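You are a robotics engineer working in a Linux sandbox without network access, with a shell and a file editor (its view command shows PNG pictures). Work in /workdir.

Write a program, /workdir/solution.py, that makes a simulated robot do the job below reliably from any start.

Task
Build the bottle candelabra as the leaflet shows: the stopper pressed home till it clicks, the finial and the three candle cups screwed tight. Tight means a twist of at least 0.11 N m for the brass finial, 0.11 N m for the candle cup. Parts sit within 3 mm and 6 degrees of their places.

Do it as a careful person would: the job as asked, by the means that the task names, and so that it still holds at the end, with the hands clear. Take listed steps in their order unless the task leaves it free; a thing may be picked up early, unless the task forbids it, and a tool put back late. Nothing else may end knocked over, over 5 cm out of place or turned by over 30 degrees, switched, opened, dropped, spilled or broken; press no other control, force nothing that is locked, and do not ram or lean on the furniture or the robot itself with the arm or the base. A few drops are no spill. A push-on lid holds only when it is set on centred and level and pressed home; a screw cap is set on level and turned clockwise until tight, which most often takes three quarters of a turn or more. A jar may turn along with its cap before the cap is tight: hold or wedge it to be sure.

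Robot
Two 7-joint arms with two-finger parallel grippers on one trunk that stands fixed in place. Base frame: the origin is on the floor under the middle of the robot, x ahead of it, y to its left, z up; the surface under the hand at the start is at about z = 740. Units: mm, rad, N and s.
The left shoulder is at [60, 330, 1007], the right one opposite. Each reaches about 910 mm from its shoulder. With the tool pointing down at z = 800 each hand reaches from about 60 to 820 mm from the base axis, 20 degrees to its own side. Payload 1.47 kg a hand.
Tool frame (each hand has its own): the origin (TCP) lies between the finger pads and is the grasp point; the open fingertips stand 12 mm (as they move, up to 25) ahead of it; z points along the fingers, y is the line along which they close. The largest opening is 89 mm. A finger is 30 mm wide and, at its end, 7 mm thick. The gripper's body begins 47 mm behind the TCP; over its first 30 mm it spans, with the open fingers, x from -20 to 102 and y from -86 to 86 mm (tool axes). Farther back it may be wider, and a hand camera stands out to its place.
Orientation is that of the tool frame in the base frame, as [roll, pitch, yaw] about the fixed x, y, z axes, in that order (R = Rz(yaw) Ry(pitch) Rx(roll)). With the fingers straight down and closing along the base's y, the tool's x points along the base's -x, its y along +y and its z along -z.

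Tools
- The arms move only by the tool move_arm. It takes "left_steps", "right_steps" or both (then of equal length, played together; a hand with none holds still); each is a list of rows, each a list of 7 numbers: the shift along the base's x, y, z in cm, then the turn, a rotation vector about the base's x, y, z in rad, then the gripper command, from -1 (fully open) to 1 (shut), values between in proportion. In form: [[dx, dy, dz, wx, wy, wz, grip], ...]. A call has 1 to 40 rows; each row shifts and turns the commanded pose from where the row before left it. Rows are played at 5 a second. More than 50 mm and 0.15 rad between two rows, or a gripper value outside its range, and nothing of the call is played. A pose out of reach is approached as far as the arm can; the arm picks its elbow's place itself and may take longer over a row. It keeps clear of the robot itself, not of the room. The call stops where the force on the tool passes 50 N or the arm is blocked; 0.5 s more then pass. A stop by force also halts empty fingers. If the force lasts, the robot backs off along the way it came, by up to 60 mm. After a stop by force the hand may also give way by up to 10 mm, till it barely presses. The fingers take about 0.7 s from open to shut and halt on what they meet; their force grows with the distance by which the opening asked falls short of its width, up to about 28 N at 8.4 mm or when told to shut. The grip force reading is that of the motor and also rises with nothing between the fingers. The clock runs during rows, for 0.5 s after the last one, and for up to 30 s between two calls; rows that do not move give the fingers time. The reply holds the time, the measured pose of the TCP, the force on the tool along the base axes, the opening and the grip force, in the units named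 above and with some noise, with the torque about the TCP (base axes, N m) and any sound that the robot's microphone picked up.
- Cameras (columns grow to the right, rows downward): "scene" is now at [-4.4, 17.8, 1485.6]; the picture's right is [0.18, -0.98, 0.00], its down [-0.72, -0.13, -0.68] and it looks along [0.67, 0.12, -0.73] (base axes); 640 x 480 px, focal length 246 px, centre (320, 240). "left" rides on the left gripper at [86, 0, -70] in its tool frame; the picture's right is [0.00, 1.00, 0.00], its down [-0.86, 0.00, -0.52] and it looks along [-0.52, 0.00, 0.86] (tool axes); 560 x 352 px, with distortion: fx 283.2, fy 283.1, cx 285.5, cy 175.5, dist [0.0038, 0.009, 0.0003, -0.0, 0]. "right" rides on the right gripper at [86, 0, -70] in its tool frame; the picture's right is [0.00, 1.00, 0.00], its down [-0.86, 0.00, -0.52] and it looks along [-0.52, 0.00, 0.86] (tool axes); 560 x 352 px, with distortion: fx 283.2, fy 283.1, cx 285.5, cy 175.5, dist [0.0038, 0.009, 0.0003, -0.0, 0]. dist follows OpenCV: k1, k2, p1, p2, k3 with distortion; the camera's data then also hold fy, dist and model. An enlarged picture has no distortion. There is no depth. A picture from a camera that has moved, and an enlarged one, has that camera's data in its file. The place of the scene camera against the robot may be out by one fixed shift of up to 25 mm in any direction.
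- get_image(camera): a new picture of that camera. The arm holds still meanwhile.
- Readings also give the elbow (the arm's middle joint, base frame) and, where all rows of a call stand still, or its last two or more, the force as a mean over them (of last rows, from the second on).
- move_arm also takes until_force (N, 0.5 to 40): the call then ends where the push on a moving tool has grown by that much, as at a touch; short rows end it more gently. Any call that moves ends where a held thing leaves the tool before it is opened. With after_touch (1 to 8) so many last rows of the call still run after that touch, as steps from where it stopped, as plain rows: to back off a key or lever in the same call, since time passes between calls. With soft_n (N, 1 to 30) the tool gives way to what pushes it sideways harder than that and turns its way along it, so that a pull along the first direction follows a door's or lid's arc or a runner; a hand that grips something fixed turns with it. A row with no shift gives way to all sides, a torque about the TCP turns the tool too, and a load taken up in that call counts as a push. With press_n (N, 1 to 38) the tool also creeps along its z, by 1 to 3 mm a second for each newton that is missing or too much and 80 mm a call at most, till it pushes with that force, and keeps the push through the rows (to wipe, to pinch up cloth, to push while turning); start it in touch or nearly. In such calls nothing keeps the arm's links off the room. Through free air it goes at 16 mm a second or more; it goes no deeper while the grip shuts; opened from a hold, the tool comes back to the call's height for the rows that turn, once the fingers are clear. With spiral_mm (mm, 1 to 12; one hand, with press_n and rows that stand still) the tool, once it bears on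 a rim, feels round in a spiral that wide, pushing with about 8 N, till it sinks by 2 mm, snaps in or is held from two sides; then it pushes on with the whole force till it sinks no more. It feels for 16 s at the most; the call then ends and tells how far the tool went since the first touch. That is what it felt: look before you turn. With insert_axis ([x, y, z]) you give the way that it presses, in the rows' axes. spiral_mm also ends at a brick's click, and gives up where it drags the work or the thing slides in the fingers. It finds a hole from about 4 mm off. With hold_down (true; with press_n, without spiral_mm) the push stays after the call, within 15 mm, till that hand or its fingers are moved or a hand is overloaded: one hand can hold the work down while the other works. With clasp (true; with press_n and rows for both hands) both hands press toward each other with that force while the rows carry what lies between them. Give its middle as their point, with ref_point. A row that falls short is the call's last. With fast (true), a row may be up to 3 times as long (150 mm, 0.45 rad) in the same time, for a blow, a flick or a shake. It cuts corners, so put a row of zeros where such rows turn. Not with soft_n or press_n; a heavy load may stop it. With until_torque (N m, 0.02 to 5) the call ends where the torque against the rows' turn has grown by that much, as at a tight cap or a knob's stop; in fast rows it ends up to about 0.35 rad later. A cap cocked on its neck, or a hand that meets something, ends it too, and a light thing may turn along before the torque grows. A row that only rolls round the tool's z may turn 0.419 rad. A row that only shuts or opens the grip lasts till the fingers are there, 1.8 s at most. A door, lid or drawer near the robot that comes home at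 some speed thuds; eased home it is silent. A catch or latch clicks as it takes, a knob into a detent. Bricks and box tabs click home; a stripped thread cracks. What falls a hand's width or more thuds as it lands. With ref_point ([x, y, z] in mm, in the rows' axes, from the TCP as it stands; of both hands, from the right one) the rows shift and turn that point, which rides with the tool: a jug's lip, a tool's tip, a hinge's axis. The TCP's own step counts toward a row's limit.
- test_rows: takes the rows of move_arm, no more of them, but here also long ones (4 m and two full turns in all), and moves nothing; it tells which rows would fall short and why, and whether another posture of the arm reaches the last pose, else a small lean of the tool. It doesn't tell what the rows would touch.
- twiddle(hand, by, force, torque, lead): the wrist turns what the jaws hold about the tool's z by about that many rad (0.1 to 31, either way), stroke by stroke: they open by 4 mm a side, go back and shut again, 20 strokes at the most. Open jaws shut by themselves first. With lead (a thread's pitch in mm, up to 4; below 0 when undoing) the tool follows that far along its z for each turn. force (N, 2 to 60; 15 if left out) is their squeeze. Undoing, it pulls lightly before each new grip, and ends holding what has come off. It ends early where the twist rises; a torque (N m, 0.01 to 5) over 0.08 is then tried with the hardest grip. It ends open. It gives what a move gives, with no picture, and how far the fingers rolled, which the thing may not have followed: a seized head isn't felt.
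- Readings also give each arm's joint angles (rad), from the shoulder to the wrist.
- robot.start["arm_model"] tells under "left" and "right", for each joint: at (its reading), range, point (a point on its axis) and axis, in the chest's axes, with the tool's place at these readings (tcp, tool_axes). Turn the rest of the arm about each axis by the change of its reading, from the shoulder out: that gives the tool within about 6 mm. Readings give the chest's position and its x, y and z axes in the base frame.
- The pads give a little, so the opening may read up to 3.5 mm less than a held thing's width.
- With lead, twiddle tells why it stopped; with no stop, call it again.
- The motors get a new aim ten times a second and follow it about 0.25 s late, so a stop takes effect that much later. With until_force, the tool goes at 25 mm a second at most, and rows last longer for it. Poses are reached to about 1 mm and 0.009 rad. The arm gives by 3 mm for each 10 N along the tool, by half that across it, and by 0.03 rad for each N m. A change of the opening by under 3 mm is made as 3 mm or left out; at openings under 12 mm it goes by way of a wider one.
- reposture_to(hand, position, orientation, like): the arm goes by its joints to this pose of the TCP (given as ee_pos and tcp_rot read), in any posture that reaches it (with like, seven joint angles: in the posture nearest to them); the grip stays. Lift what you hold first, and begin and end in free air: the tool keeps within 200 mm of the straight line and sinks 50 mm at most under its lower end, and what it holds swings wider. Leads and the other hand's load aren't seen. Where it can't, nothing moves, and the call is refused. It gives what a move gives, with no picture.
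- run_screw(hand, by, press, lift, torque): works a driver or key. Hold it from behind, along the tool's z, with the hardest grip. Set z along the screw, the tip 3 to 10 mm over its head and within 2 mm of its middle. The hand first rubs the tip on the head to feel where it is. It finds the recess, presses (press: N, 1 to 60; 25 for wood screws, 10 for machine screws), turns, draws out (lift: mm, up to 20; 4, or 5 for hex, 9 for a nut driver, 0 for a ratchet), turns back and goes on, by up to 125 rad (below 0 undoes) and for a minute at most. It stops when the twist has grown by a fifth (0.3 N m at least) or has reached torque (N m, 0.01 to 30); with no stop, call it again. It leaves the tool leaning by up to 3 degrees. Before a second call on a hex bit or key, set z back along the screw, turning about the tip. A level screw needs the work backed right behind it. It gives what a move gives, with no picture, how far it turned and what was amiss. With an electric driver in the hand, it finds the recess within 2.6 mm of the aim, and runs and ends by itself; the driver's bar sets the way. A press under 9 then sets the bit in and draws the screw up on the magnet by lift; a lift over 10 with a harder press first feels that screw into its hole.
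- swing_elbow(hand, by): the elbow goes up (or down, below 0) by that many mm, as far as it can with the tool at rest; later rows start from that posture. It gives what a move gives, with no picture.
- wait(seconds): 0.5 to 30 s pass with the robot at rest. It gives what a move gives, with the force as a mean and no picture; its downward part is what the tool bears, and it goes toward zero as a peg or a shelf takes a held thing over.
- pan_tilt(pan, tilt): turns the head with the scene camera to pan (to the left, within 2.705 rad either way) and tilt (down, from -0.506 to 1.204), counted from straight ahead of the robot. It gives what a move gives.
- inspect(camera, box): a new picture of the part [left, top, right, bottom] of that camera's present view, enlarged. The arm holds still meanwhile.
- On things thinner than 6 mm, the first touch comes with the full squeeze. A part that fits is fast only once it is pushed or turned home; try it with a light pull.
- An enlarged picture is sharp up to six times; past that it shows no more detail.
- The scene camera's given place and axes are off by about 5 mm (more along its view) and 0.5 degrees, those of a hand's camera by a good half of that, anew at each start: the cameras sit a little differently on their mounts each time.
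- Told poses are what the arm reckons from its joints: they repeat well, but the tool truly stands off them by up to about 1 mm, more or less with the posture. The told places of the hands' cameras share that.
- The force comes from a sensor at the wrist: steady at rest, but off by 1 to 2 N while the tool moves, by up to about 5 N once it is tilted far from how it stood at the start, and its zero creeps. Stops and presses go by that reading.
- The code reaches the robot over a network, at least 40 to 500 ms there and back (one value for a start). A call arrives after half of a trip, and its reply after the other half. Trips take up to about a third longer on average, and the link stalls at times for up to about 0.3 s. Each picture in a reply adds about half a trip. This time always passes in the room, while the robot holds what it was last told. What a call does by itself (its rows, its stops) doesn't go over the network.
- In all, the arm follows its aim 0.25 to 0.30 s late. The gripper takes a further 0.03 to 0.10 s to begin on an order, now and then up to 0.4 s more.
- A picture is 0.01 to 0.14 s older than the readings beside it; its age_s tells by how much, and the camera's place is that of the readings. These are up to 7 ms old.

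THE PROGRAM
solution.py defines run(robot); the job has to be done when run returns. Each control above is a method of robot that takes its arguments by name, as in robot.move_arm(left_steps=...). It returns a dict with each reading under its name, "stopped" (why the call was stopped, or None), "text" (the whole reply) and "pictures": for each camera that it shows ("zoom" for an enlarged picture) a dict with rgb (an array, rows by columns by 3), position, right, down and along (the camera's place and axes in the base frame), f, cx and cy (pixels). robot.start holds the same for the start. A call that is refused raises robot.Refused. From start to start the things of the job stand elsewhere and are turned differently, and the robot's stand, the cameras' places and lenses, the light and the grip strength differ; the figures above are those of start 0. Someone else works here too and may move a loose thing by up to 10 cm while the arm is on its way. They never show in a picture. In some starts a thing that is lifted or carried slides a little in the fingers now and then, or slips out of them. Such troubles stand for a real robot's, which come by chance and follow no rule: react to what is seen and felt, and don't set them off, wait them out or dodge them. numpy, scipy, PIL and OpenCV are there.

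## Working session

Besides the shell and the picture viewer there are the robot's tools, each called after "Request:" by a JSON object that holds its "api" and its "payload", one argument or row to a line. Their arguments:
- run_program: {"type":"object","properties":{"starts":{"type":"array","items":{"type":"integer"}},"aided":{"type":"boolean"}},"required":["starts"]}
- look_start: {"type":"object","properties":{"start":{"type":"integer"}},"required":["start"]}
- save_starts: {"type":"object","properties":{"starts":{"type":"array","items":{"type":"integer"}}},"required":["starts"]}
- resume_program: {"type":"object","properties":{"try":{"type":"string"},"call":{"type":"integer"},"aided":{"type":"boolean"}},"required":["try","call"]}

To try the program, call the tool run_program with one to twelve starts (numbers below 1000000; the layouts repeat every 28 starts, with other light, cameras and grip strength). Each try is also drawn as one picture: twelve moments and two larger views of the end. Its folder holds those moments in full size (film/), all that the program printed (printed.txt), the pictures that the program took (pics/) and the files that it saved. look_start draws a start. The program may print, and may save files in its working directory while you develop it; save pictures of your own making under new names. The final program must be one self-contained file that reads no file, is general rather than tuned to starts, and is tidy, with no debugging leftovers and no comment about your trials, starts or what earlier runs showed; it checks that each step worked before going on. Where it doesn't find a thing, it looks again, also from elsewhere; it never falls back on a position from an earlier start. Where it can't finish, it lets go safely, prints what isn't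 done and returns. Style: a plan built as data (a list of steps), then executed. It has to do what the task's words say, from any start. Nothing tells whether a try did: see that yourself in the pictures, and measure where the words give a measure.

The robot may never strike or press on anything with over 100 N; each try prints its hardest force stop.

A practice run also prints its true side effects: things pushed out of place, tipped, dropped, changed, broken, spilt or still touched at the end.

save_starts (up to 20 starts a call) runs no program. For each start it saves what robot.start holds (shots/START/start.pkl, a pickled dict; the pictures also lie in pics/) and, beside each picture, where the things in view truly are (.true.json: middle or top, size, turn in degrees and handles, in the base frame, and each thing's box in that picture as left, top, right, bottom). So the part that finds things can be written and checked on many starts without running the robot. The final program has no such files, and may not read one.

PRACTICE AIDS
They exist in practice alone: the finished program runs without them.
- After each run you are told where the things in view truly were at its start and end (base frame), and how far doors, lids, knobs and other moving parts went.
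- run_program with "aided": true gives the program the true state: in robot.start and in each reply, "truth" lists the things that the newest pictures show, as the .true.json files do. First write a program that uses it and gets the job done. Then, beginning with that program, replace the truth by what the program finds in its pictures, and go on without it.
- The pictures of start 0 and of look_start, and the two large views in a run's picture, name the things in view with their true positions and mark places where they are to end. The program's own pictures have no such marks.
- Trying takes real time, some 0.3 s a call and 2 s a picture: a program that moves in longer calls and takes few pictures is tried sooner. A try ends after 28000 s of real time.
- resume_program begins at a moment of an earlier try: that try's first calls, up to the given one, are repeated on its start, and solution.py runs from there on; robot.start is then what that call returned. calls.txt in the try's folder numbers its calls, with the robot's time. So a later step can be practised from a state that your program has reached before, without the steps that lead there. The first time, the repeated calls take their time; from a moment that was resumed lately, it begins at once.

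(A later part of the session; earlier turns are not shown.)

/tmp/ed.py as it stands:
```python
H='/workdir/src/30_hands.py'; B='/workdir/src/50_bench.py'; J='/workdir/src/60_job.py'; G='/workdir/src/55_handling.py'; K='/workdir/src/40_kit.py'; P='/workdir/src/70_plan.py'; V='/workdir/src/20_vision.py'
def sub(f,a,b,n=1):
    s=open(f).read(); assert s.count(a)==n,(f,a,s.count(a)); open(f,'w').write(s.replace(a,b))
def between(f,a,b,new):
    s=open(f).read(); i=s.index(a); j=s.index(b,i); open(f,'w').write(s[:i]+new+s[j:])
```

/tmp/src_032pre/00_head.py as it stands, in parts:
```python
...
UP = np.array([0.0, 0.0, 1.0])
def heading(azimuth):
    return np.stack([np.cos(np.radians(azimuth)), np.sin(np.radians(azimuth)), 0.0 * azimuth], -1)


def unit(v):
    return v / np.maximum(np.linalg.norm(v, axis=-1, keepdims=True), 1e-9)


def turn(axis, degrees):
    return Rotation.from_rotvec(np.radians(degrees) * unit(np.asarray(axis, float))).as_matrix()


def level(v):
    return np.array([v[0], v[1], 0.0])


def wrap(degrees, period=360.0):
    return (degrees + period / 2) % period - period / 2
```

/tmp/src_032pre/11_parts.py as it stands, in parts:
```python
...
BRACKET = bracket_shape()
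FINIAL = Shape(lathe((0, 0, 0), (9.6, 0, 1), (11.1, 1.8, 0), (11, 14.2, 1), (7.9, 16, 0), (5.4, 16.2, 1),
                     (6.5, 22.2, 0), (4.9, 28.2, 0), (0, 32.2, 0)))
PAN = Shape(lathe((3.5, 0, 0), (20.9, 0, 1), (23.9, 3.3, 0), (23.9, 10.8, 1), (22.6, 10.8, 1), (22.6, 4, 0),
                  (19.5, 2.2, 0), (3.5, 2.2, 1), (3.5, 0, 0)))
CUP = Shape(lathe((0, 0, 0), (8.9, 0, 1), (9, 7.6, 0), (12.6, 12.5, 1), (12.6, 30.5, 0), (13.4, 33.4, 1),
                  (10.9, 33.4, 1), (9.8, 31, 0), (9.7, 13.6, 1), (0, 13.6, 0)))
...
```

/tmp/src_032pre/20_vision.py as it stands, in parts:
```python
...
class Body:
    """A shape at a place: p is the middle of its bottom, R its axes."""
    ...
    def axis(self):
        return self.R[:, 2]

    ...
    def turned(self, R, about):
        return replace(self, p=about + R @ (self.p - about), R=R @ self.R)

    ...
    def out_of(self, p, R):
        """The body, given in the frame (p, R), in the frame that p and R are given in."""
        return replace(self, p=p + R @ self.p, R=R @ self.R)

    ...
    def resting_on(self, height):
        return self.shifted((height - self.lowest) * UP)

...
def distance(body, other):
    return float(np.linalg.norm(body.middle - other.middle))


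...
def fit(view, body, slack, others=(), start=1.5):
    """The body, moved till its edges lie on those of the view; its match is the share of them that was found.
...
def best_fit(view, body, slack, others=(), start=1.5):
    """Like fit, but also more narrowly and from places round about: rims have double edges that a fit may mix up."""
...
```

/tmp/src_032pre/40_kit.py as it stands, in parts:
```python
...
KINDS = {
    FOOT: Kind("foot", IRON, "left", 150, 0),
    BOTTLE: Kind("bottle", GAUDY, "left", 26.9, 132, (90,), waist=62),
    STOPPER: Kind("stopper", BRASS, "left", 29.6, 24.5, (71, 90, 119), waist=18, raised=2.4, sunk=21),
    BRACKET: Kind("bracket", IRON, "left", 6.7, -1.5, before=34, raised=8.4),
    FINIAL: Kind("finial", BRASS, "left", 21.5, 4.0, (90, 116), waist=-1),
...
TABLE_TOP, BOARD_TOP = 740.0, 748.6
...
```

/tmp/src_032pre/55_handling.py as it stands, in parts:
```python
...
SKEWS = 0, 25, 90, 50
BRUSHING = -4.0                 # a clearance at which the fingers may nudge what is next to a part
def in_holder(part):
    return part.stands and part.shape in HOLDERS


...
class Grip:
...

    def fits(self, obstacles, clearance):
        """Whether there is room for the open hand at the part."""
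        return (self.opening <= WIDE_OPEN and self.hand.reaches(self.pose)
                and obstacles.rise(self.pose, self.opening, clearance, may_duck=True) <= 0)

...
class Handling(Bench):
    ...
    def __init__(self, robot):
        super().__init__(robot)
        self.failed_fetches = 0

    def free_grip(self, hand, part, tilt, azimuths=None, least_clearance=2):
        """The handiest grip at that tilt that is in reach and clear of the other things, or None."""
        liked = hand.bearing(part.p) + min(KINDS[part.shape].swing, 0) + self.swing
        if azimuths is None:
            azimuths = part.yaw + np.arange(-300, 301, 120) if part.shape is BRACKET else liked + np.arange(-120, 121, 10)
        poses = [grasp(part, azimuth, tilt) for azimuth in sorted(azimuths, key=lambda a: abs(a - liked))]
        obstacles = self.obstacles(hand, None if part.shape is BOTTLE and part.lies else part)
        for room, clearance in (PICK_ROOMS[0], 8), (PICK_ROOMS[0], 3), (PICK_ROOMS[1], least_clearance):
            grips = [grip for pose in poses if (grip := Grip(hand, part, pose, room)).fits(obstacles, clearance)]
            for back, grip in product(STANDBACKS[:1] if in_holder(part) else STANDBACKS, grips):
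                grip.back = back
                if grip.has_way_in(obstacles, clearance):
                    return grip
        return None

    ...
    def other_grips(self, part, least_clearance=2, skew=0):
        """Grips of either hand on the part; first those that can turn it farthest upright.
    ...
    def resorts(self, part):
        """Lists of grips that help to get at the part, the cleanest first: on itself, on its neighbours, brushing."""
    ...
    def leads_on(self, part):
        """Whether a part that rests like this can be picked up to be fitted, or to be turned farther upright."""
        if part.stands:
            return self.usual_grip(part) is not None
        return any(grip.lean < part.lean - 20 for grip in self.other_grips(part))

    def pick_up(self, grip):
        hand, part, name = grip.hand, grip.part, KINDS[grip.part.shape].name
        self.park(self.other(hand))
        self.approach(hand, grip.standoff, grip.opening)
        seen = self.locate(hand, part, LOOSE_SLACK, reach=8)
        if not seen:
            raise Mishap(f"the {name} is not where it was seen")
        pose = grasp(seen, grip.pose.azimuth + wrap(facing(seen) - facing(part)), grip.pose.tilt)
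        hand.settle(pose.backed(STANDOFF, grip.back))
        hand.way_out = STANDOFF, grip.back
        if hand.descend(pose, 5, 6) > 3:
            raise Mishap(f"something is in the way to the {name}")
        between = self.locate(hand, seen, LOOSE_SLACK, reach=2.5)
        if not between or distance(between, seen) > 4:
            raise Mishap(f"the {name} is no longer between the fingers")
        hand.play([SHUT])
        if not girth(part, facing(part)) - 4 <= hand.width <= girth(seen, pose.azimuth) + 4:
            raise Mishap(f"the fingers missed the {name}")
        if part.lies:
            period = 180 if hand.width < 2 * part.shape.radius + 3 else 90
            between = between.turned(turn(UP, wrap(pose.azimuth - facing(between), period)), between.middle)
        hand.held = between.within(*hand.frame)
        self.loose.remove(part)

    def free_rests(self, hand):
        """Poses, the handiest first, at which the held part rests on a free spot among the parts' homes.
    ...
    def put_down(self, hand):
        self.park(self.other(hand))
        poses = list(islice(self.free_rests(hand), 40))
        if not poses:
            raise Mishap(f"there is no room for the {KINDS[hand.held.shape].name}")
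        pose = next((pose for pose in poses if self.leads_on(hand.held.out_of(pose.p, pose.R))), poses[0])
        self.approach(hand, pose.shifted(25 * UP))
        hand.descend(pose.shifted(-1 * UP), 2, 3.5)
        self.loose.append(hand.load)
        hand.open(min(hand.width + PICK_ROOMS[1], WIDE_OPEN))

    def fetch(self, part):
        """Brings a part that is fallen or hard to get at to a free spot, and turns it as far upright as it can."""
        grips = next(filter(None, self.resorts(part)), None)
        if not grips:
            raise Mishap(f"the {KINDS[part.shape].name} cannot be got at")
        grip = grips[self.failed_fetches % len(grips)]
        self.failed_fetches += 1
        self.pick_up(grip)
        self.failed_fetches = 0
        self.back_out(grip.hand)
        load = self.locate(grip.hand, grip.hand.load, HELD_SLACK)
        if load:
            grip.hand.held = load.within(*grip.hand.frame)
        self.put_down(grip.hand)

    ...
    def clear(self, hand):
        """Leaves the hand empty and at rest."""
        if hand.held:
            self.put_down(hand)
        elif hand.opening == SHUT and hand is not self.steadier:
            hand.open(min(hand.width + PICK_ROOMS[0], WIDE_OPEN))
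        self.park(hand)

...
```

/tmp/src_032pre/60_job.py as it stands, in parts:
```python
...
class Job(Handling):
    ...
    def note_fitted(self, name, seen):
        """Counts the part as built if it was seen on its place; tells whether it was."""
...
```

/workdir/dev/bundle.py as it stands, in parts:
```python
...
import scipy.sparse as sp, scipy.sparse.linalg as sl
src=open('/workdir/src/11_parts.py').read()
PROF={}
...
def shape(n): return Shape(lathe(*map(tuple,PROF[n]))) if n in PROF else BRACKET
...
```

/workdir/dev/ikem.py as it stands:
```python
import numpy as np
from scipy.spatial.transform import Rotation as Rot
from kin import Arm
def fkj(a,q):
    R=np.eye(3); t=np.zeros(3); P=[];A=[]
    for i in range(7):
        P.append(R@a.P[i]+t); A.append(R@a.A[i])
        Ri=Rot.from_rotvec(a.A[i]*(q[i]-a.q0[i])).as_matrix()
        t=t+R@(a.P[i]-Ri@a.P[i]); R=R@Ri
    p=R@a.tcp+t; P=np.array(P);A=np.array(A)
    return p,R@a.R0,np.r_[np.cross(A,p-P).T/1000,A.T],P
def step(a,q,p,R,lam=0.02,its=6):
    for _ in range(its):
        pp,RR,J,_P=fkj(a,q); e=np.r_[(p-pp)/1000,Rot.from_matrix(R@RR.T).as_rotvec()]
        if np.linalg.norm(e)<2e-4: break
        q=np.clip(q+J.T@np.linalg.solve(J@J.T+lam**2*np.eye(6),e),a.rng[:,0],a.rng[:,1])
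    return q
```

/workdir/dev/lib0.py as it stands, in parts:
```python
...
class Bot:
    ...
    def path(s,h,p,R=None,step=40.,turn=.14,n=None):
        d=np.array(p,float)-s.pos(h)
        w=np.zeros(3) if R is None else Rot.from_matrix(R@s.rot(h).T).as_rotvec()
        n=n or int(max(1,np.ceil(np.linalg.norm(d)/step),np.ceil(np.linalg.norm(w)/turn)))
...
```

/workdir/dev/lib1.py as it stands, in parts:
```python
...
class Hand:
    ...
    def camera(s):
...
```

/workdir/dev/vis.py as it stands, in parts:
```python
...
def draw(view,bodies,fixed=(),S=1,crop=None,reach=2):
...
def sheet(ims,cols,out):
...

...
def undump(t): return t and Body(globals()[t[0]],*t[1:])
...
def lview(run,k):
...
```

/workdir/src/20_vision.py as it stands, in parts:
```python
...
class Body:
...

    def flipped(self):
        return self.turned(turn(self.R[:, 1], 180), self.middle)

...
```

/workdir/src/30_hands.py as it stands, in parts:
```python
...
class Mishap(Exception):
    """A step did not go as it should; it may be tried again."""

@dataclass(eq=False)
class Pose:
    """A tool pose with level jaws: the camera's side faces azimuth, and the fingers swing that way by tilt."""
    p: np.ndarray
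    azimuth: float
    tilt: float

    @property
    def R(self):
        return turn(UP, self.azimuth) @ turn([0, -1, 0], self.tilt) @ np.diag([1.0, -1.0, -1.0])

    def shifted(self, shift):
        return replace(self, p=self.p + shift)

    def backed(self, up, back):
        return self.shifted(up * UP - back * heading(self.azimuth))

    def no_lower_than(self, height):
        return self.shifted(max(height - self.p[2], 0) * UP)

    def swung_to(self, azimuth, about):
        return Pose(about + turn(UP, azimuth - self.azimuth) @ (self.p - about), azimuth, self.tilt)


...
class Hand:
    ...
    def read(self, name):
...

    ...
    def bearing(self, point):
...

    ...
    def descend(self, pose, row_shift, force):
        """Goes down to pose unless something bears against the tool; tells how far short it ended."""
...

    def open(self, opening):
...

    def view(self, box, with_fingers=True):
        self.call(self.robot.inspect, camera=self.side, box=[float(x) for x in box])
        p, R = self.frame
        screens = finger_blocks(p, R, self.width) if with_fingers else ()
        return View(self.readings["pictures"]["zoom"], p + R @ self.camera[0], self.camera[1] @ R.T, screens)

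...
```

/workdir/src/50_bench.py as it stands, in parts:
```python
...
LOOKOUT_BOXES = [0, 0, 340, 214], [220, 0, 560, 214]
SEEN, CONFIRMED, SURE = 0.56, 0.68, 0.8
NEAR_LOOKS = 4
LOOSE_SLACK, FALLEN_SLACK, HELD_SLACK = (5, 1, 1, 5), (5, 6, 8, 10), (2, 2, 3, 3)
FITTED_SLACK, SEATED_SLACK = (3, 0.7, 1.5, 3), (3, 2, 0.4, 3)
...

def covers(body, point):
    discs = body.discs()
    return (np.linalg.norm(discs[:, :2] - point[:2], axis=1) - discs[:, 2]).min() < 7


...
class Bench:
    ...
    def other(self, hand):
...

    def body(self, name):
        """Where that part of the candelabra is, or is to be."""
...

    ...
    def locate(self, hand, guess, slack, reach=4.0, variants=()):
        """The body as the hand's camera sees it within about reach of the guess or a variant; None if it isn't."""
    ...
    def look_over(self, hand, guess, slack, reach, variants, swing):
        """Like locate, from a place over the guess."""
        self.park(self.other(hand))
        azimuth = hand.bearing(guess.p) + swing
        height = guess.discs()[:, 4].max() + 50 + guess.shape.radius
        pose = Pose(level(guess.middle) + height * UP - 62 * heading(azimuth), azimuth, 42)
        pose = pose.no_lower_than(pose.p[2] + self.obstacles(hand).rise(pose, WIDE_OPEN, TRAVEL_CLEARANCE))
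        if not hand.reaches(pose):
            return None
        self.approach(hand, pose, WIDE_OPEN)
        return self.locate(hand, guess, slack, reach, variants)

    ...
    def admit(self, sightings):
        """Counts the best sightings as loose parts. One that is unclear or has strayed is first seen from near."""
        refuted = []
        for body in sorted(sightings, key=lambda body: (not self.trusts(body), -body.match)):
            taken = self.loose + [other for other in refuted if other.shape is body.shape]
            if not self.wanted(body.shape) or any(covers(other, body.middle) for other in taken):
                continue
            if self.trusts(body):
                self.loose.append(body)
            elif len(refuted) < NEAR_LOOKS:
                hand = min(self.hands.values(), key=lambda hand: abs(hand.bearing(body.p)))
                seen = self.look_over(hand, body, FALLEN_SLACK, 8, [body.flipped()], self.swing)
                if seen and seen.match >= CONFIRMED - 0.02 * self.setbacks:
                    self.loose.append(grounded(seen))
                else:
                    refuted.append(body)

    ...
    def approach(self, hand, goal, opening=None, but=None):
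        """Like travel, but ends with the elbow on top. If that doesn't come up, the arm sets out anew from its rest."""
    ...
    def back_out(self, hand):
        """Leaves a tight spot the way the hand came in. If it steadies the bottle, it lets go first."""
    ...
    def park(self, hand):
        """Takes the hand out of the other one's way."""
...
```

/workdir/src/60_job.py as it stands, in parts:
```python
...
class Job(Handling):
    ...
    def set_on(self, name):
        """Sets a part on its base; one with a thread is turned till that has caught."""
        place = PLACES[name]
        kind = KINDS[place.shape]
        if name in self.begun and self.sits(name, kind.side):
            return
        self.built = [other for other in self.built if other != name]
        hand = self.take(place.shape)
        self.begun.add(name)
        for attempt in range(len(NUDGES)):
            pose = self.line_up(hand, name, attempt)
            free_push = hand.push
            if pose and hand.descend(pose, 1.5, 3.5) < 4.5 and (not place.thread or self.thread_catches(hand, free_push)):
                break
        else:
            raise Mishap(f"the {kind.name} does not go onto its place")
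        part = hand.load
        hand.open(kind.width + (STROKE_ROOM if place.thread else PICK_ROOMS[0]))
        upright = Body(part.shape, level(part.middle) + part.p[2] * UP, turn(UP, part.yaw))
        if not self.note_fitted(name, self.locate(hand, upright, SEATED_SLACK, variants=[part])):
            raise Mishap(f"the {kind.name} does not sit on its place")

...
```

```bash
cd /workdir && cat > /tmp/e.py <<'E'
exec(open('/tmp/ed.py').read())
S='/workdir/src/10_shapes.py'
print([l for l in open(S) if 'CUP' in l or 'FINIAL' in l]); print([l for l in open('/workdir/src/11_parts.py') if 'CUP' in l])
S='/workdir/src/11_parts.py'
sub(S,"(8.9, 0, 1), (9, 7.6, 0), (12.6, 12.5, 1), (12.6, 30.5, 0), (13.4, 33.4, 1)","(8.9, 0, 1), (9.2, 7.2, 0), (12.9, 12.5, 1), (12.9, 30.5, 0), (13.5, 33.4, 1)")
sub(S,"(9.6, 0, 1), (11.1, 1.8, 0), (11, 14.2, 1), (7.9, 16, 0), (5.4, 16.2, 1),","(9, 0, 1), (11.2, 1.8, 0), (11, 14.2, 1), (7.9, 16, 0), (5.5, 16.2, 1),")
sub(S,"(6.5, 22.2, 0)","(6.5, 21.8, 0)")
E
python3 /tmp/e.py; grep -E "L(4[4-9]|5[0-9]|6[0-9]|70) .*PAN" runs/033_start17/log.txt | sed -E 's/ tool=\[[^]]*\]//' | cut -c1-170
cat > /tmp/t20.py <<'E'
import sys; sys.path.insert(0,'/workdir/dev')
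from vis import *
import re
for l in open('/workdir/runs/033_start17/log.txt'):
    m=re.match(r'   L(\d+) (look_over|pick_up) PAN .*tilt 22',l)
    if not m: continue
    d,v=lview('033_start17',m[1]); b=undump(d['guess']); o=[undump(x) for x in d['others']]; out=[]
    for _ in range(4):
        b=best_fit(v,b,FALLEN_SLACK,o,8); out.append(f'{b.match:.2f}/{b.lean:.0f}')
    print(m[1],m[2],f"{undump(d['guess']).lean:.0f}",out,b.p)
E
python3 /tmp/t20.py
```

```text
[]
['CUP = Shape(lathe((0, 0, 0), (8.9, 0, 1), (9, 7.6, 0), (12.6, 12.5, 1), (12.6, 30.5, 0), (13.4, 33.4, 1),\n']
   L44 pick_up PAN m=1.00 p=[575.6 -221.0 749.1] d=[-0.1 0.1 0.1] lean=0.2 yaw=0.1 | true [575 -221] z[749 760] yaw 0.0 tilt 0
   L45 line_up PAN m=0.98 p=[626.0 113.2 969.6] d=[0.1 -0.0 -0.3] lean=0.4 yaw=26.6 | true [626 113] z[969 981] yaw 26.0 tilt 0
   L47 set_on PAN m=0.98 p=[650.2 132.8 949.1] d=[-0.3 0.2 0.0] lean=0.3 yaw=26.6 | true [650 132] z[949 960] yaw 26.0 tilt 0
   L51 pick_up PAN m=0.62 p=[659.6 -14.4 753.0] d=[0.7 -1.2 1.4] lean=8.5 yaw=0.7 | true [657 -16] z[748 776] yaw -14.0 tilt 22
   L52 pick_up PAN m=0.47 FAIL p=[659.4 -14.8 753.9] d=[-0.2 -0.4 0.9] lean=8.5 yaw=0.8 | true [657 -16] z[748 776] yaw -14.0 tilt 22
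   L55 look_over PAN m=0.67 p=[658.8 -13.2 748.6] d=[-1.6 1.1 0.2] lean=7.7 yaw=0.3 | true [657 -16] z[748 776] yaw -14.0 tilt 22
   L56 pick_up PAN m=0.67 p=[658.5 -14.4 750.2] d=[-0.3 -1.2 -1.2] lean=7.8 yaw=1.2 | true [657 -16] z[748 776] yaw -14.0 tilt 22
   L57 pick_up PAN m=0.45 FAIL p=[658.2 -14.6 750.0] d=[-0.3 -0.1 -0.1] lean=7.9 yaw=1.3 | true [657 -16] z[748 776] yaw -14.0 tilt 22
   L60 look_over PAN m=0.69 p=[657.2 -13.7 751.7] d=[-3.7 2.1 3.2] lean=19.3 yaw=-0.6 | true [657 -16] z[748 776] yaw -14.0 tilt 22
   L61 pick_up PAN m=0.91 p=[658.2 -15.2 757.6] d=[1.0 -1.5 2.0] lean=20.5 yaw=-1.4 | true [657 -16] z[748 776] yaw -14.0 tilt 22
   L62 pick_up PAN m=0.95 p=[657.9 -13.8 757.3] d=[-0.3 1.4 -0.3] lean=21.7 yaw=-5.0 | true [657 -16] z[748 776] yaw -14.0 tilt 22
   L63 fetch PAN m=0.98 p=[631.0 -43.4 807.7] d=[-0.1 0.2 0.1] lean=22.2 yaw=-5.0 | true [630 -46] z[799 827] yaw -14.0 tilt 22
   L64 pick_up PAN m=0.73 p=[568.3 -133.1 750.6] d=[-1.0 0.9 -2.4] lean=9.8 yaw=-31.9 | true [568 -135] z[749 760] yaw -40.0 tilt 0
   L65 pick_up PAN m=0.65 p=[568.0 -132.7 748.6] d=[-0.3 0.4 -2.0] lean=9.8 yaw=-32.3 | true [568 -135] z[749 760] yaw -40.0 tilt 0
   L67 look_over PAN m=0.17 FAIL p=[651.1 13.3 946.2] d=[0.9 5.0 -2.6] lean=0.0 yaw=0.1 | true [650 132] z[949 960] yaw 26.0 tilt 0
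   L68 look_over PAN m=0.21 FAIL p=[656.1 6.0 952.0] d=[5.8 -2.3 3.2] lean=0.1 yaw=0.1 | true [758 70] z[949 960] yaw -20.0 tilt 0
   L70 look_over PAN m=0.95 p=[633.4 -5.1 768.1] d=[-1.9 -4.6 19.5] lean=159.3 yaw=176.9 | true [634 -4] z[748 777] yaw -131.0 tilt 159
34 look_over 0 ['0.11/0', '0.07/9', '0.08/26', '0.09/27'] [757.69  70.73 950.84]
35 look_over 0 ['0.09/6', '0.10/10', '0.09/11', '0.09/9'] [759.23  70.24 946.54]
37 look_over 0 ['0.67/8', '0.67/9', '0.68/9', '0.68/9'] [658.97 -13.22 748.51]
51 pick_up 8 ['0.57/17', '0.62/16', '0.61/16', '0.60/16'] [659.15 -12.27 750.52]
52 pick_up 8 ['0.48/8', '0.49/8', '0.50/8', '0.50/8'] [658.7  -13.83 751.57]
55 look_over 0 ['0.67/8', '0.68/8', '0.68/8', '0.68/8'] [658.91 -13.14 748.63]
56 pick_up 8 ['0.62/15', '0.63/16', '0.63/16', '0.67/16'] [659.64 -12.3  747.7 ]
57 pick_up 8 ['0.57/15', '0.55/16', '0.55/16', '0.62/21'] [658.72 -14.   754.14]
60 look_over 0 ['0.69/19', '0.69/21', '0.69/21', '0.69/20'] [657.   -13.41 752.78]
61 pick_up 19 ['0.67/18', '0.64/22', '0.64/22', '0.65/22'] [661.81 -11.97 742.72]
62 pick_up 21 ['0.95/22', '0.95/22', '0.95/22', '0.95/22'] [657.94 -13.76 757.42]
```

```bash
cd /workdir && cat > /tmp/e.py <<'E'
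exec(open('/tmp/ed.py').read())
sub(V,'''    def flipped(self):''','''    def upright(self, height):
        """The body stood up over or under its middle, with its bottom at that height."""
        return Body(self.shape, level(self.middle) + height * UP, turn(UP, self.yaw))

    def flipped(self):''')
sub(J,'''        upright = Body(part.shape, level(part.middle) + part.p[2] * UP, turn(UP, part.yaw))
        if not self.note_fitted(name, self.locate(hand, upright, SEATED_SLACK, variants=[part])):''',
'''        if not self.note_fitted(name, self.locate(hand, part.upright(part.p[2]), SEATED_SLACK, variants=[part])):''')
sub(B,'''def covers(body, point):''','''def lookalikes(part):
    """What a part seen from afar may turn out to be: the other way up, or propped on an edge."""
    propped = [part.turned(turn(axis, 20), part.middle).resting_on(part.lowest) for axis in heading(np.arange(0, 360, 45))]
    return [part.flipped(), *propped]


def covers(body, point):''')
sub(B,"8, [body.flipped()], self.swing)","8, lookalikes(body), self.swing)")
sub(G,'''@dataclass(eq=False)
class Grip:''','''def let_go(part):
    """How a part comes to rest that is let go on the board: it may tip upright over its lower rim."""
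    if not part.stands and part.lean > KINDS[part.shape].rights_from:
        return part
    return part.upright(BOARD_TOP).shifted(-unit(level(part.axis)) * part.shape.radius * (1 - part.axis[2]))


@dataclass(eq=False)
class Grip:''')
sub(G,"self.leads_on(hand.held.out_of(pose.p, pose.R))","self.leads_on(let_go(hand.held.out_of(pose.p, pose.R)))")
sub(G,"self.loose.append(hand.load)","self.loose.append(let_go(hand.load))")
sub(G,"        self.failed_fetches = 0\n\n    def free_grip","        self.failed_grips = []\n\n    def free_grip")
sub(G,"liked = hand.bearing(part.p) + min(KINDS[part.shape].swing, 0) + self.swing","liked = hand.bearing(part.p) + min(KINDS[part.shape].swing, 0)")
sub(G,'''        obstacles = self.obstacles(hand, None if''','''        poses = [pose for pose in poses if not any(grip.is_like(hand, pose) for grip in self.failed_grips)]
        obstacles = self.obstacles(hand, None if''')
sub(G,'''"""The handiest grip at that tilt that is in reach and clear of the other things, or None."""''','''"""The handiest grip at that tilt that is in reach, clear of the other things and not yet tried in vain; or None."""''')
sub(G,'''    def fits(self, obstacles, clearance):''','''    def is_like(self, hand, pose):
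        return (hand is self.hand and pose.tilt == self.pose.tilt and abs(wrap(pose.azimuth - self.pose.azimuth)) < 25
                and np.linalg.norm(pose.p - self.pose.p) < 12)

    def fits(self, obstacles, clearance):''')
sub(G,'''        self.park(self.other(hand))
        self.approach(hand, grip.standoff, grip.opening)''','''        self.failed_grips.append(grip)
        self.park(self.other(hand))
        self.approach(hand, grip.standoff, grip.opening)''')
sub(G,"        self.loose.remove(part)\n","        self.loose.remove(part)\n        self.failed_grips.clear()\n")
sub(G,"        if hand.descend(pose, 5, 6) > 3:\n","        if hand.descend(pose, 5, 6) > 3 + max(BOARD_TOP - seen.lowest, 0):    # a finger may rest on the board's edge\n")
between(G,"        if not grips:\n","        self.back_out(grip.hand)",'''        if not grips:
            self.failed_grips.clear()
            raise Mishap(f"the {KINDS[part.shape].name} cannot be got at")
        grip = grips[0]
        self.pick_up(grip)
''')
E
python3 /tmp/e.py; cat > /tmp/t20.py <<'E'
import sys; sys.path.insert(0,'/workdir/dev')
from vis import *
import re,time
for k in (37,55,60,70):
    d,v=lview('033_start17',k); b=undump(d['guess']); o=[undump(x) for x in d['others']]; t=time.time()
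    gs=sorted((b,*lookalikes(b)),key=lambda x:-fit(v,x,FALLEN_SLACK,o,8).match)
    r=max((best_fit(v,x,FALLEN_SLACK,o,8) for x in gs[:2]),key=lambda x:x.match); print(k,round(r.match,2),round(r.lean),r.p,time.time()-t)
E
python3 /tmp/t20.py
```

```text
37 0.67 8 [658.9  -13.26 748.52] 5.121244192123413
55 0.7 9 [658.86 -12.84 748.52] 5.750268936157227
60 0.69 20 [657.04 -13.44 752.62] 5.668029069900513
70 0.95 159 [633.41  -5.06 768.08] 4.4672863483428955
```

```bash
cd /workdir && cat > /tmp/t20.py <<'E'
import sys; sys.path.insert(0,'/workdir/dev')
from vis import *
T=undump(lview('033_start17',62)[0]['fit']); ims=[]
for k in (37,55,60):
    d,v=lview('033_start17',k); b=undump(d['guess']); o=[undump(x) for x in d['others']]
    r=fit(v,T,FALLEN_SLACK,o,2); print(k,'from truth',round(r.match,2),r.p,r.axis,b.p)
    for x in lookalikes(b)[1:]:
        if x.axis@T.axis>.96:
            for reach in (8,4,2): y=fit(v,x,FALLEN_SLACK,o,reach); print('   ',x.p,x.axis,reach,round(y.match,2),y.p,y.axis)
    ims+=[draw(v,[r],o),draw(v,[undump(d['fit'])],o)]
sheet(ims[::2]+ims[1::2],3,'/tmp/m.png')
E
python3 /tmp/t20.py
```

```text
37 from truth 0.9 [657.79 -14.07 757.23] [-0.09 -0.36  0.93] [659.84 -14.46 748.47]
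    [659.84 -12.61 755.61] [ 0.   -0.34  0.94] 8 0.65 [658.87 -12.92 748.44] [-0.12 -0.1   0.99]
    [659.84 -12.61 755.61] [ 0.   -0.34  0.94] 4 0.66 [658.69 -12.92 749.73] [-0.1  -0.26  0.96]
    [659.84 -12.61 755.61] [ 0.   -0.34  0.94] 2 0.36 [659.14 -12.73 752.74] [-0.   -0.28  0.96]
    [661.14 -13.16 755.59] [-0.24 -0.24  0.94] 8 0.66 [659.05 -13.08 748.64] [-0.14 -0.08  0.99]
    [661.14 -13.16 755.59] [-0.24 -0.24  0.94] 4 0.63 [659.42 -13.04 754.61] [-0.19 -0.37  0.91]
    [661.14 -13.16 755.59] [-0.24 -0.24  0.94] 2 0.35 [661.22 -13.19 753.12] [-0.29 -0.2   0.93]
55 from truth 0.91 [657.81 -14.04 757.55] [-0.09 -0.36  0.93] [660.4  -14.33 748.46]
    [660.4  -12.48 755.6 ] [ 0.   -0.35  0.94] 8 0.7 [658.86 -12.84 748.52] [-0.11 -0.11  0.99]
    [660.4  -12.48 755.6 ] [ 0.   -0.35  0.94] 4 0.7 [658.87 -12.83 748.5 ] [-0.11 -0.11  0.99]
    [660.4  -12.48 755.6 ] [ 0.   -0.35  0.94] 2 0.32 [659.96 -12.22 753.29] [-0.08 -0.35  0.93]
    [661.71 -13.02 755.57] [-0.24 -0.25  0.94] 8 0.69 [659.01 -12.98 748.71] [-0.13 -0.09  0.99]
    [661.71 -13.02 755.57] [-0.24 -0.25  0.94] 4 0.6 [659.45 -12.78 754.85] [-0.19 -0.38  0.9 ]
    [661.71 -13.02 755.57] [-0.24 -0.25  0.94] 2 0.38 [660.93 -12.69 753.17] [-0.22 -0.26  0.94]
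60 from truth 0.98 [657.26 -13.44 757.45] [-0.09 -0.37  0.93] [660.83 -15.78 748.54]
    [660.83 -13.93 755.68] [-0.   -0.34  0.94] 8 0.58 [659.15 -13.52 746.64] [-0.15 -0.33  0.93]
    [660.83 -13.93 755.68] [-0.   -0.34  0.94] 4 0.57 [659.28 -13.66 745.57] [-0.13 -0.3   0.94]
    [660.83 -13.93 755.68] [-0.   -0.34  0.94] 2 0.3 [660.44 -14.83 749.08] [-0.03 -0.23  0.97]
    [662.13 -14.47 755.67] [-0.24 -0.24  0.94] 8 0.59 [659.29 -13.57 746.21] [-0.16 -0.33  0.93]
    [662.13 -14.47 755.67] [-0.24 -0.24  0.94] 4 0.64 [659.3  -13.65 751.23] [-0.14 -0.32  0.93]
    [662.13 -14.47 755.67] [-0.24 -0.24  0.94] 2 0.36 [661.06 -14.68 751.79] [-0.21 -0.19  0.96]
```

View /tmp/m.png

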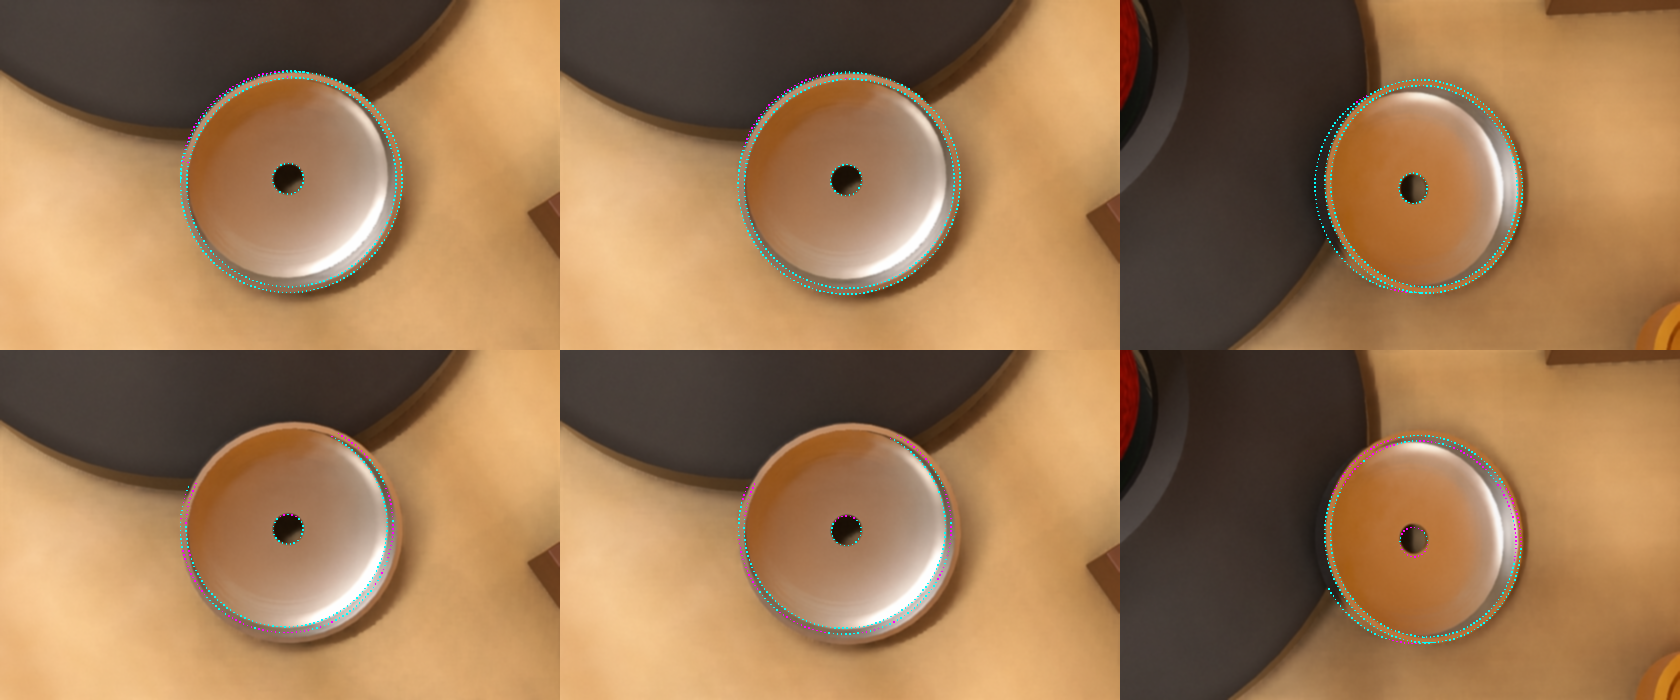

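```bash
cd /workdir && cat > /tmp/t20.py <<'E'
import sys,time; sys.path.insert(0,'/workdir/dev')
from vis import *
bf0=best_fit
def bf(view,body,slack,others,start):
    best=bf0(view,body,slack,others,start)
    for _ in range(2):
      for k in (1.2,-1.2):
        if best.match>.92: break
        o=fit(view,best.shifted(k*slack[1]*unit(view.eye-best.middle)),slack,others,start/3)
        if o.match>best.match+.03: best=o
    return best
for k in (37,55,60,70):
    d,v=lview('033_start17',k); b=undump(d['guess']); o=[undump(x) for x in d['others']]
    for var in ([b.flipped()],lookalikes(b)):
        t=time.time()
        gs=sorted((b,*var),key=lambda x:-fit(v,x,FALLEN_SLACK,o,8).match)
        r=max((bf(v,x,FALLEN_SLACK,o,8) for x in gs[:2]),key=lambda x:x.match); print(k,len(var),round(r.match,2),round(r.lean),r.p,round(time.time()-t,1))
E
python3 /tmp/t20.py
```

```text
37 1 0.67 8 [658.9  -13.26 748.52] 5.0
37 9 0.67 8 [658.9  -13.26 748.52] 5.6
55 1 0.67 8 [658.85 -13.19 748.64] 4.6
55 9 0.7 9 [658.86 -12.84 748.52] 6.4
60 1 0.69 19 [657.15 -13.68 751.74] 4.1
60 9 0.69 20 [657.04 -13.44 752.62] 7.5
70 1 0.95 159 [633.41  -5.06 768.08] 3.4
70 9 0.95 159 [633.41  -5.06 768.08] 4.7
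```

```bash
cd /workdir && cat > /tmp/t20.py <<'E'
import sys,time; sys.path.insert(0,'/workdir/dev')
from vis import *
for k in (37,55,60):
    d,v=lview('033_start17',k); b=undump(d['fit']); o=[undump(x) for x in d['others']]
    for reach in (1.5,2.5,4):
      for deg in (15,):
        t=time.time(); ray=v.eye-b.p; var=[]
        for a in heading(np.arange(0,360,45)):
            x=b.turned(turn(a,deg),b.p); var.append(x.shifted(ray/ray[2]*(BOARD_TOP-x.lowest)))
        gs=sorted((b,*var),key=lambda x:-fit(v,x,FALLEN_SLACK,o,reach).match)
        r=max((best_fit(v,x,FALLEN_SLACK,o,reach) for x in gs[:2]),key=lambda x:x.match); print(k,reach,round(r.match,2),round(r.lean),r.p,round(time.time()-t,1))
E
python3 /tmp/t20.py
```

```text
37 1.5 0.91 22 [657.81 -14.08 757.17] 2.9
37 2.5 0.9 22 [657.81 -14.08 757.15] 3.3
37 4 0.68 9 [658.97 -13.22 748.46] 3.9
55 1.5 0.91 22 [657.82 -14.04 757.5 ] 2.8
55 2.5 0.91 22 [657.83 -14.06 757.42] 3.2
55 4 0.69 7 [658.78 -13.14 748.6 ] 3.4
60 1.5 0.98 22 [657.26 -13.45 757.4 ] 2.4
60 2.5 0.7 21 [657.   -13.4  752.78] 3.2
60 4 0.7 21 [656.94 -13.26 753.47] 4.2
```

```bash
cd /workdir && cat > /tmp/e.py <<'E'
exec(open('/tmp/ed.py').read())
between(B,"def lookalikes(part):","def covers(",'''def propped(part, eye):
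    """Poses in which the part, propped on something, would look much the same from eye."""
    sight = (eye - part.p) / (eye - part.p)[2]
    tipped = (part.turned(turn(axis, 15), part.p) for axis in heading(np.arange(0, 360, 45)))
    return [body.shifted((BOARD_TOP - body.lowest) * sight) for body in tipped]


''')
sub(B,'''                seen = self.look_over(hand, body, FALLEN_SLACK, 8, lookalikes(body), self.swing)
''','''                seen = self.look_over(hand, body, FALLEN_SLACK, 8, [body.flipped()], self.swing)
                if seen and seen.match < SURE:
                    seen = self.locate(hand, seen, FALLEN_SLACK, 1.5, propped(seen, hand.eye))
''')
sub(B,"0.56, 0.68, 0.8","0.56, 0.7, 0.8")
sub(H,'''    @property
    def width(self):''','''    @property
    def eye(self):
        p, R = self.frame
        return p + R @ self.camera[0]

    @property
    def width(self):''')
sub(H,"p + R @ self.camera[0], self.camera[1] @ R.T, screens)","self.eye, self.camera[1] @ R.T, screens)")
E
python3 /tmp/e.py; (T=.3 timeout 280 python3 dev/mock2.py 2 3 4 > /tmp/m1.txt 2>&1 & T=.3 timeout 280 python3 dev/mock2.py 10 11 12 > /tmp/m2.txt 2>&1; wait); cat /tmp/m1.txt /tmp/m2.txt | cut -c1-220; grep -h -E "^   L.*(STOPPER|BOTTLE|BRACKET)" runs/03[01]*/log.txt | grep look_over | grep -v -E "z\[9[0-9][0-9] " | sed -E 's/ tool=\[[^]]*\]//; s/ d=\[[^]]*\]//' | grep -v FAIL | cut -c1-150 | head -20; cat runs/03[01]*/printed.txt | sort | uniq -c | sort -rn | head -30
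```

```text
2 The candelabra is built. time 1361 calls 452 {'elbow': -439.27, 'repost': 44.0, 'q1': 1.42, 'low': 1023.15, 'swing': 15.0}
3 Not done: start cup 3 on its thread; screw cup 3 tight; squa time 1639 calls 532 {'elbow': -459.01, 'repost': 110.0, 'q1': 1.81, 'low': 1023.25, 'swing': 17.0}
    Trying to start cup 3 on its thread: the cup cannot be got at.
    Trying to start cup 3 on its thread: the cup cannot be got at.
    Trying to start cup 3 on its thread: the cup cannot be got at.
    Trying to start cup 3 on its thread: the cup cannot be got at.
    Trying to start cup 3 on its thread: the cup cannot be got at.
    Trying to start cup 3 on its thread: the cup cannot be got at.
    Trying to start cup 3 on its thread: the cup cannot be got at.
    Trying to start cup 3 on its thread: the cup cannot be got at.
4 The candelabra is built. time 1282 calls 436 {'elbow': -448.79, 'repost': 31.0, 'q1': 1.43, 'low': 1023.14, 'swing': 15.0}
10 The candelabra is built. time 1254 calls 427 {'elbow': -409.13, 'repost': 36.0, 'q1': 1.53, 'low': 1023.28, 'swing': 12.0}
11 The candelabra is built. time 1670 calls 555 {'elbow': -407.79, 'repost': 80.0, 'q1': 1.45, 'low': 1023.38, 'swing': 23.0}
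12 The candelabra is built. time 1219 calls 416 {'elbow': -462.8, 'repost': 30.0, 'q1': 1.71, 'low': 1023.31, 'swing': 10.0}
   L5 look_over BOTTLE m=0.91 p=[687.6 175.2 775.2] lean=88.8 yaw=90.2 | true [687 250] z[741 814] yaw 0.0 tilt 89
   L21 look_over STOPPER m=0.62 p=[657.9 145.9 752.3] lean=62.2 yaw=149.2 | true [638 158] z[733 796] yaw 93.0 tilt 118
   L28 look_over STOPPER m=0.58 p=[657.9 145.7 752.1] lean=62.2 yaw=157.0 | true [638 158] z[733 796] yaw 93.0 tilt 118
   L35 look_over STOPPER m=0.62 p=[657.9 145.8 752.2] lean=62.2 yaw=149.2 | true [638 158] z[733 796] yaw 93.0 tilt 118
   L5 look_over BOTTLE m=0.71 p=[668.3 175.2 750.8] lean=1.5 yaw=0.0 | true [667 176] z[749 899] yaw -14.0 tilt 0
   L16 look_over STOPPER m=0.92 p=[669.3 181.3 755.7] lean=70.6 yaw=134.3 | true [652 200] z[741 789] yaw 139.0 tilt 71
   L30 look_over BRACKET m=0.94 p=[644.5 167.2 747.6] lean=0.1 yaw=105.4 | true [645 168] z[748 786] yaw -105.0 tilt 0
   L16 look_over STOPPER m=0.87 p=[657.4 213.4 764.1] lean=92.1 yaw=-45.4 | true [638 233] z[743 785] yaw -137.0 tilt 92
      5 Trying to start cup 3 on its thread: the cup cannot be got at.
      4 Trying to start cup 1 on its thread: the part slipped out of the fingers.
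      4 Trying to set the stopper into the bottle: the part slipped out of the fingers.
      4 Trying to set pan 1 on its stud: the part slipped out of the fingers.
      4 The candelabra is built.
      3 step failed 16
      3 step failed 11
      3 Trying to start the finial on its thread: the part slipped out of the fingers.
      3 Trying to start cup 3 on its thread: the part slipped out of the fingers.
      3 Trying to start cup 2 on its thread: the bottle is not to be seen in the foot.
      3 Trying to stand candle 1 in its cup: the part slipped out of the fingers.
      3 Trying to square the bracket for the candles: the bracket is not to be seen on the bottle.
      3 Trying to set the stopper into the bottle: no stopper is to be seen.
      3 Trying to set the bracket on the stopper: the part slipped out of the fingers.
      3 Trying to set the bottle into the foot: the part slipped out of the fingers.
      3 Trying to set pan 3 on its stud: the pan is not where it was seen.
      2 Trying to start cup 3 on its thread: the bottle is not to be seen in the foot.
      2 Trying to start cup 1 on its thread: the bottle is not to be seen in the foot.
      2 Trying to set pan 3 on its stud: the part slipped out of the fingers.
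      2 Trying to set pan 3 on its stud: something is in the way to the pan.
      1 step failed 18
      1 step failed 14
      1 step failed 12
      1 Trying to start cup 3 on its thread: the cup does not go onto its place.
      1 Trying to stand candle 3 in its cup: the part slipped out of the fingers.
      1 Trying to set pan 3 on its stud: the right hand did not get there: stopped in row 25 (right hand): the force on the tool passed its limit at 56 N (the readings are from after the stop); the commanded pose is now the measured one.
      1 Trying to set pan 3 on its stud: the right hand did not get there: stopped in row 17 (right hand): the force on the tool passed its limit at 50 N (the readings are from after the stop); the commanded pose is now the measured one.
      1 Trying to set pan 3 on its stud: the left hand did not get there: stopped in row 28 (left hand): the force on the tool passed its limit at 54 N (the readings are from after the stop); the commanded pose is now the measured one.
      1 Trying to set pan 3 on its stud: the fingers missed the pan.
      1 Trying to set pan 2 on its stud: the pan is not where it was seen.
```

```bash
cd /workdir && V=1 T=.3 timeout 500 python3 dev/mock2.py 3 | grep -v DETOUR | cut -c1-160 | uniq | tail -12
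```

```text
Trying to set pan 1 on its stud: moved.
#189 set_on/take moved to 562 -76 749
Trying to set pan 1 on its stud: moved.
#233 set_on/line_up/travel drop pan to 595 6 749 lean 0
Trying to set pan 3 on its stud: the part slipped out of the fingers.
#260 set_on/take moved to 585 -89 749
Trying to start cup 1 on its thread: moved.
#278 set_on/line_up/travel drop cup to 790 -106 758 lean 74
Trying to start cup 1 on its thread: the part slipped out of the fingers.
Trying to start cup 3 on its thread: the cup cannot be got at.
Not done: start cup 3 on its thread; screw cup 3 tight; square the bracket for the candles; stand candle 1 in its cup; stand candle 2 in its cup; stand candle 3
3 Not done: start cup 3 on its thread; screw cup 3 tight; squa time 1639 calls 532 {'elbow': -459.01, 'repost': 110.0, 'q1': 1.81, 'low': 1023.25, 'swing': 17.0
```

```bash
cd /workdir && cat > /tmp/e.py <<'E'
exec(open('/tmp/ed.py').read())
between(G,"    def resorts(self, part):","    def leads_on(",'''    def resorts(self, part):
        """Lists of grips that help to get at the part, the cleanest first: on itself, on its neighbours, brushing."""
        gaps = {body: distance(body, part) - body.shape.radius - part.shape.radius for body in self.loose if body is not part}
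        neighbours = [body for body in sorted(gaps, key=gaps.get) if gaps[body] < 90]
        closest = [body for body in neighbours if gaps[body] < 35 and not in_holder(body)]
        for clearance, movable in (2, closest), (BRUSHING, neighbours):
            yield from (self.other_grips(part, clearance, skew) for skew in (SKEWS if part.lies else SKEWS[:1]))
            yield from map(self.other_grips, movable)

''')
E
python3 /tmp/e.py; (V=1 T=.3 timeout 500 python3 dev/mock2.py 3 > /tmp/m1.txt & V=1 T=.3 timeout 500 python3 dev/mock2.py 14 > /tmp/m2.txt; wait); grep -hv DETOUR /tmp/m1.txt | cut -c1-160 | uniq | tail -7;  grep -hv DETOUR /tmp/m2.txt | cut -c1-160 | uniq | tail -5
```

```text
#444 set_on/take/fetch/put_down/travel SHORT right 4 lim [] q 0.56 0.49 -0.15 1.90 2.22 -0.05 -2.07 at 640 -152 838
#461 set_on/take moved to 626 -107 749
Trying to start cup 3 on its thread: moved.
#546 set_on/line_up/back_out drop candle to 592 -219 749 lean 0
Trying to stand candle 1 in its cup: the part slipped out of the fingers.
The candelabra is built.
3 The candelabra is built. time 1797 calls 593 {'elbow': -459.01, 'repost': 81.0, 'q1': 1.81, 'low': 1023.25, 'swing': 12.0}
#98 set_on/line_up/travel drop pan to 790 44 749 lean 0
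Trying to set pan 1 on its stud: the part slipped out of the fingers.
Trying to set pan 3 on its stud: the pan cannot be got at.
Not done: set pan 3 on its stud; start cup 1 on its thread; screw cup 1 tight; start cup 2 on its thread; screw cup 2 tight; start cup 3 on its thread; screw cu
14 Not done: set pan 3 on its stud; start cup 1 on its thread;  time 751 calls 223 {'elbow': -435.67, 'repost': 58.0, 'q1': 1.46, 'low': 1023.31, 'swing': 4.0}
```

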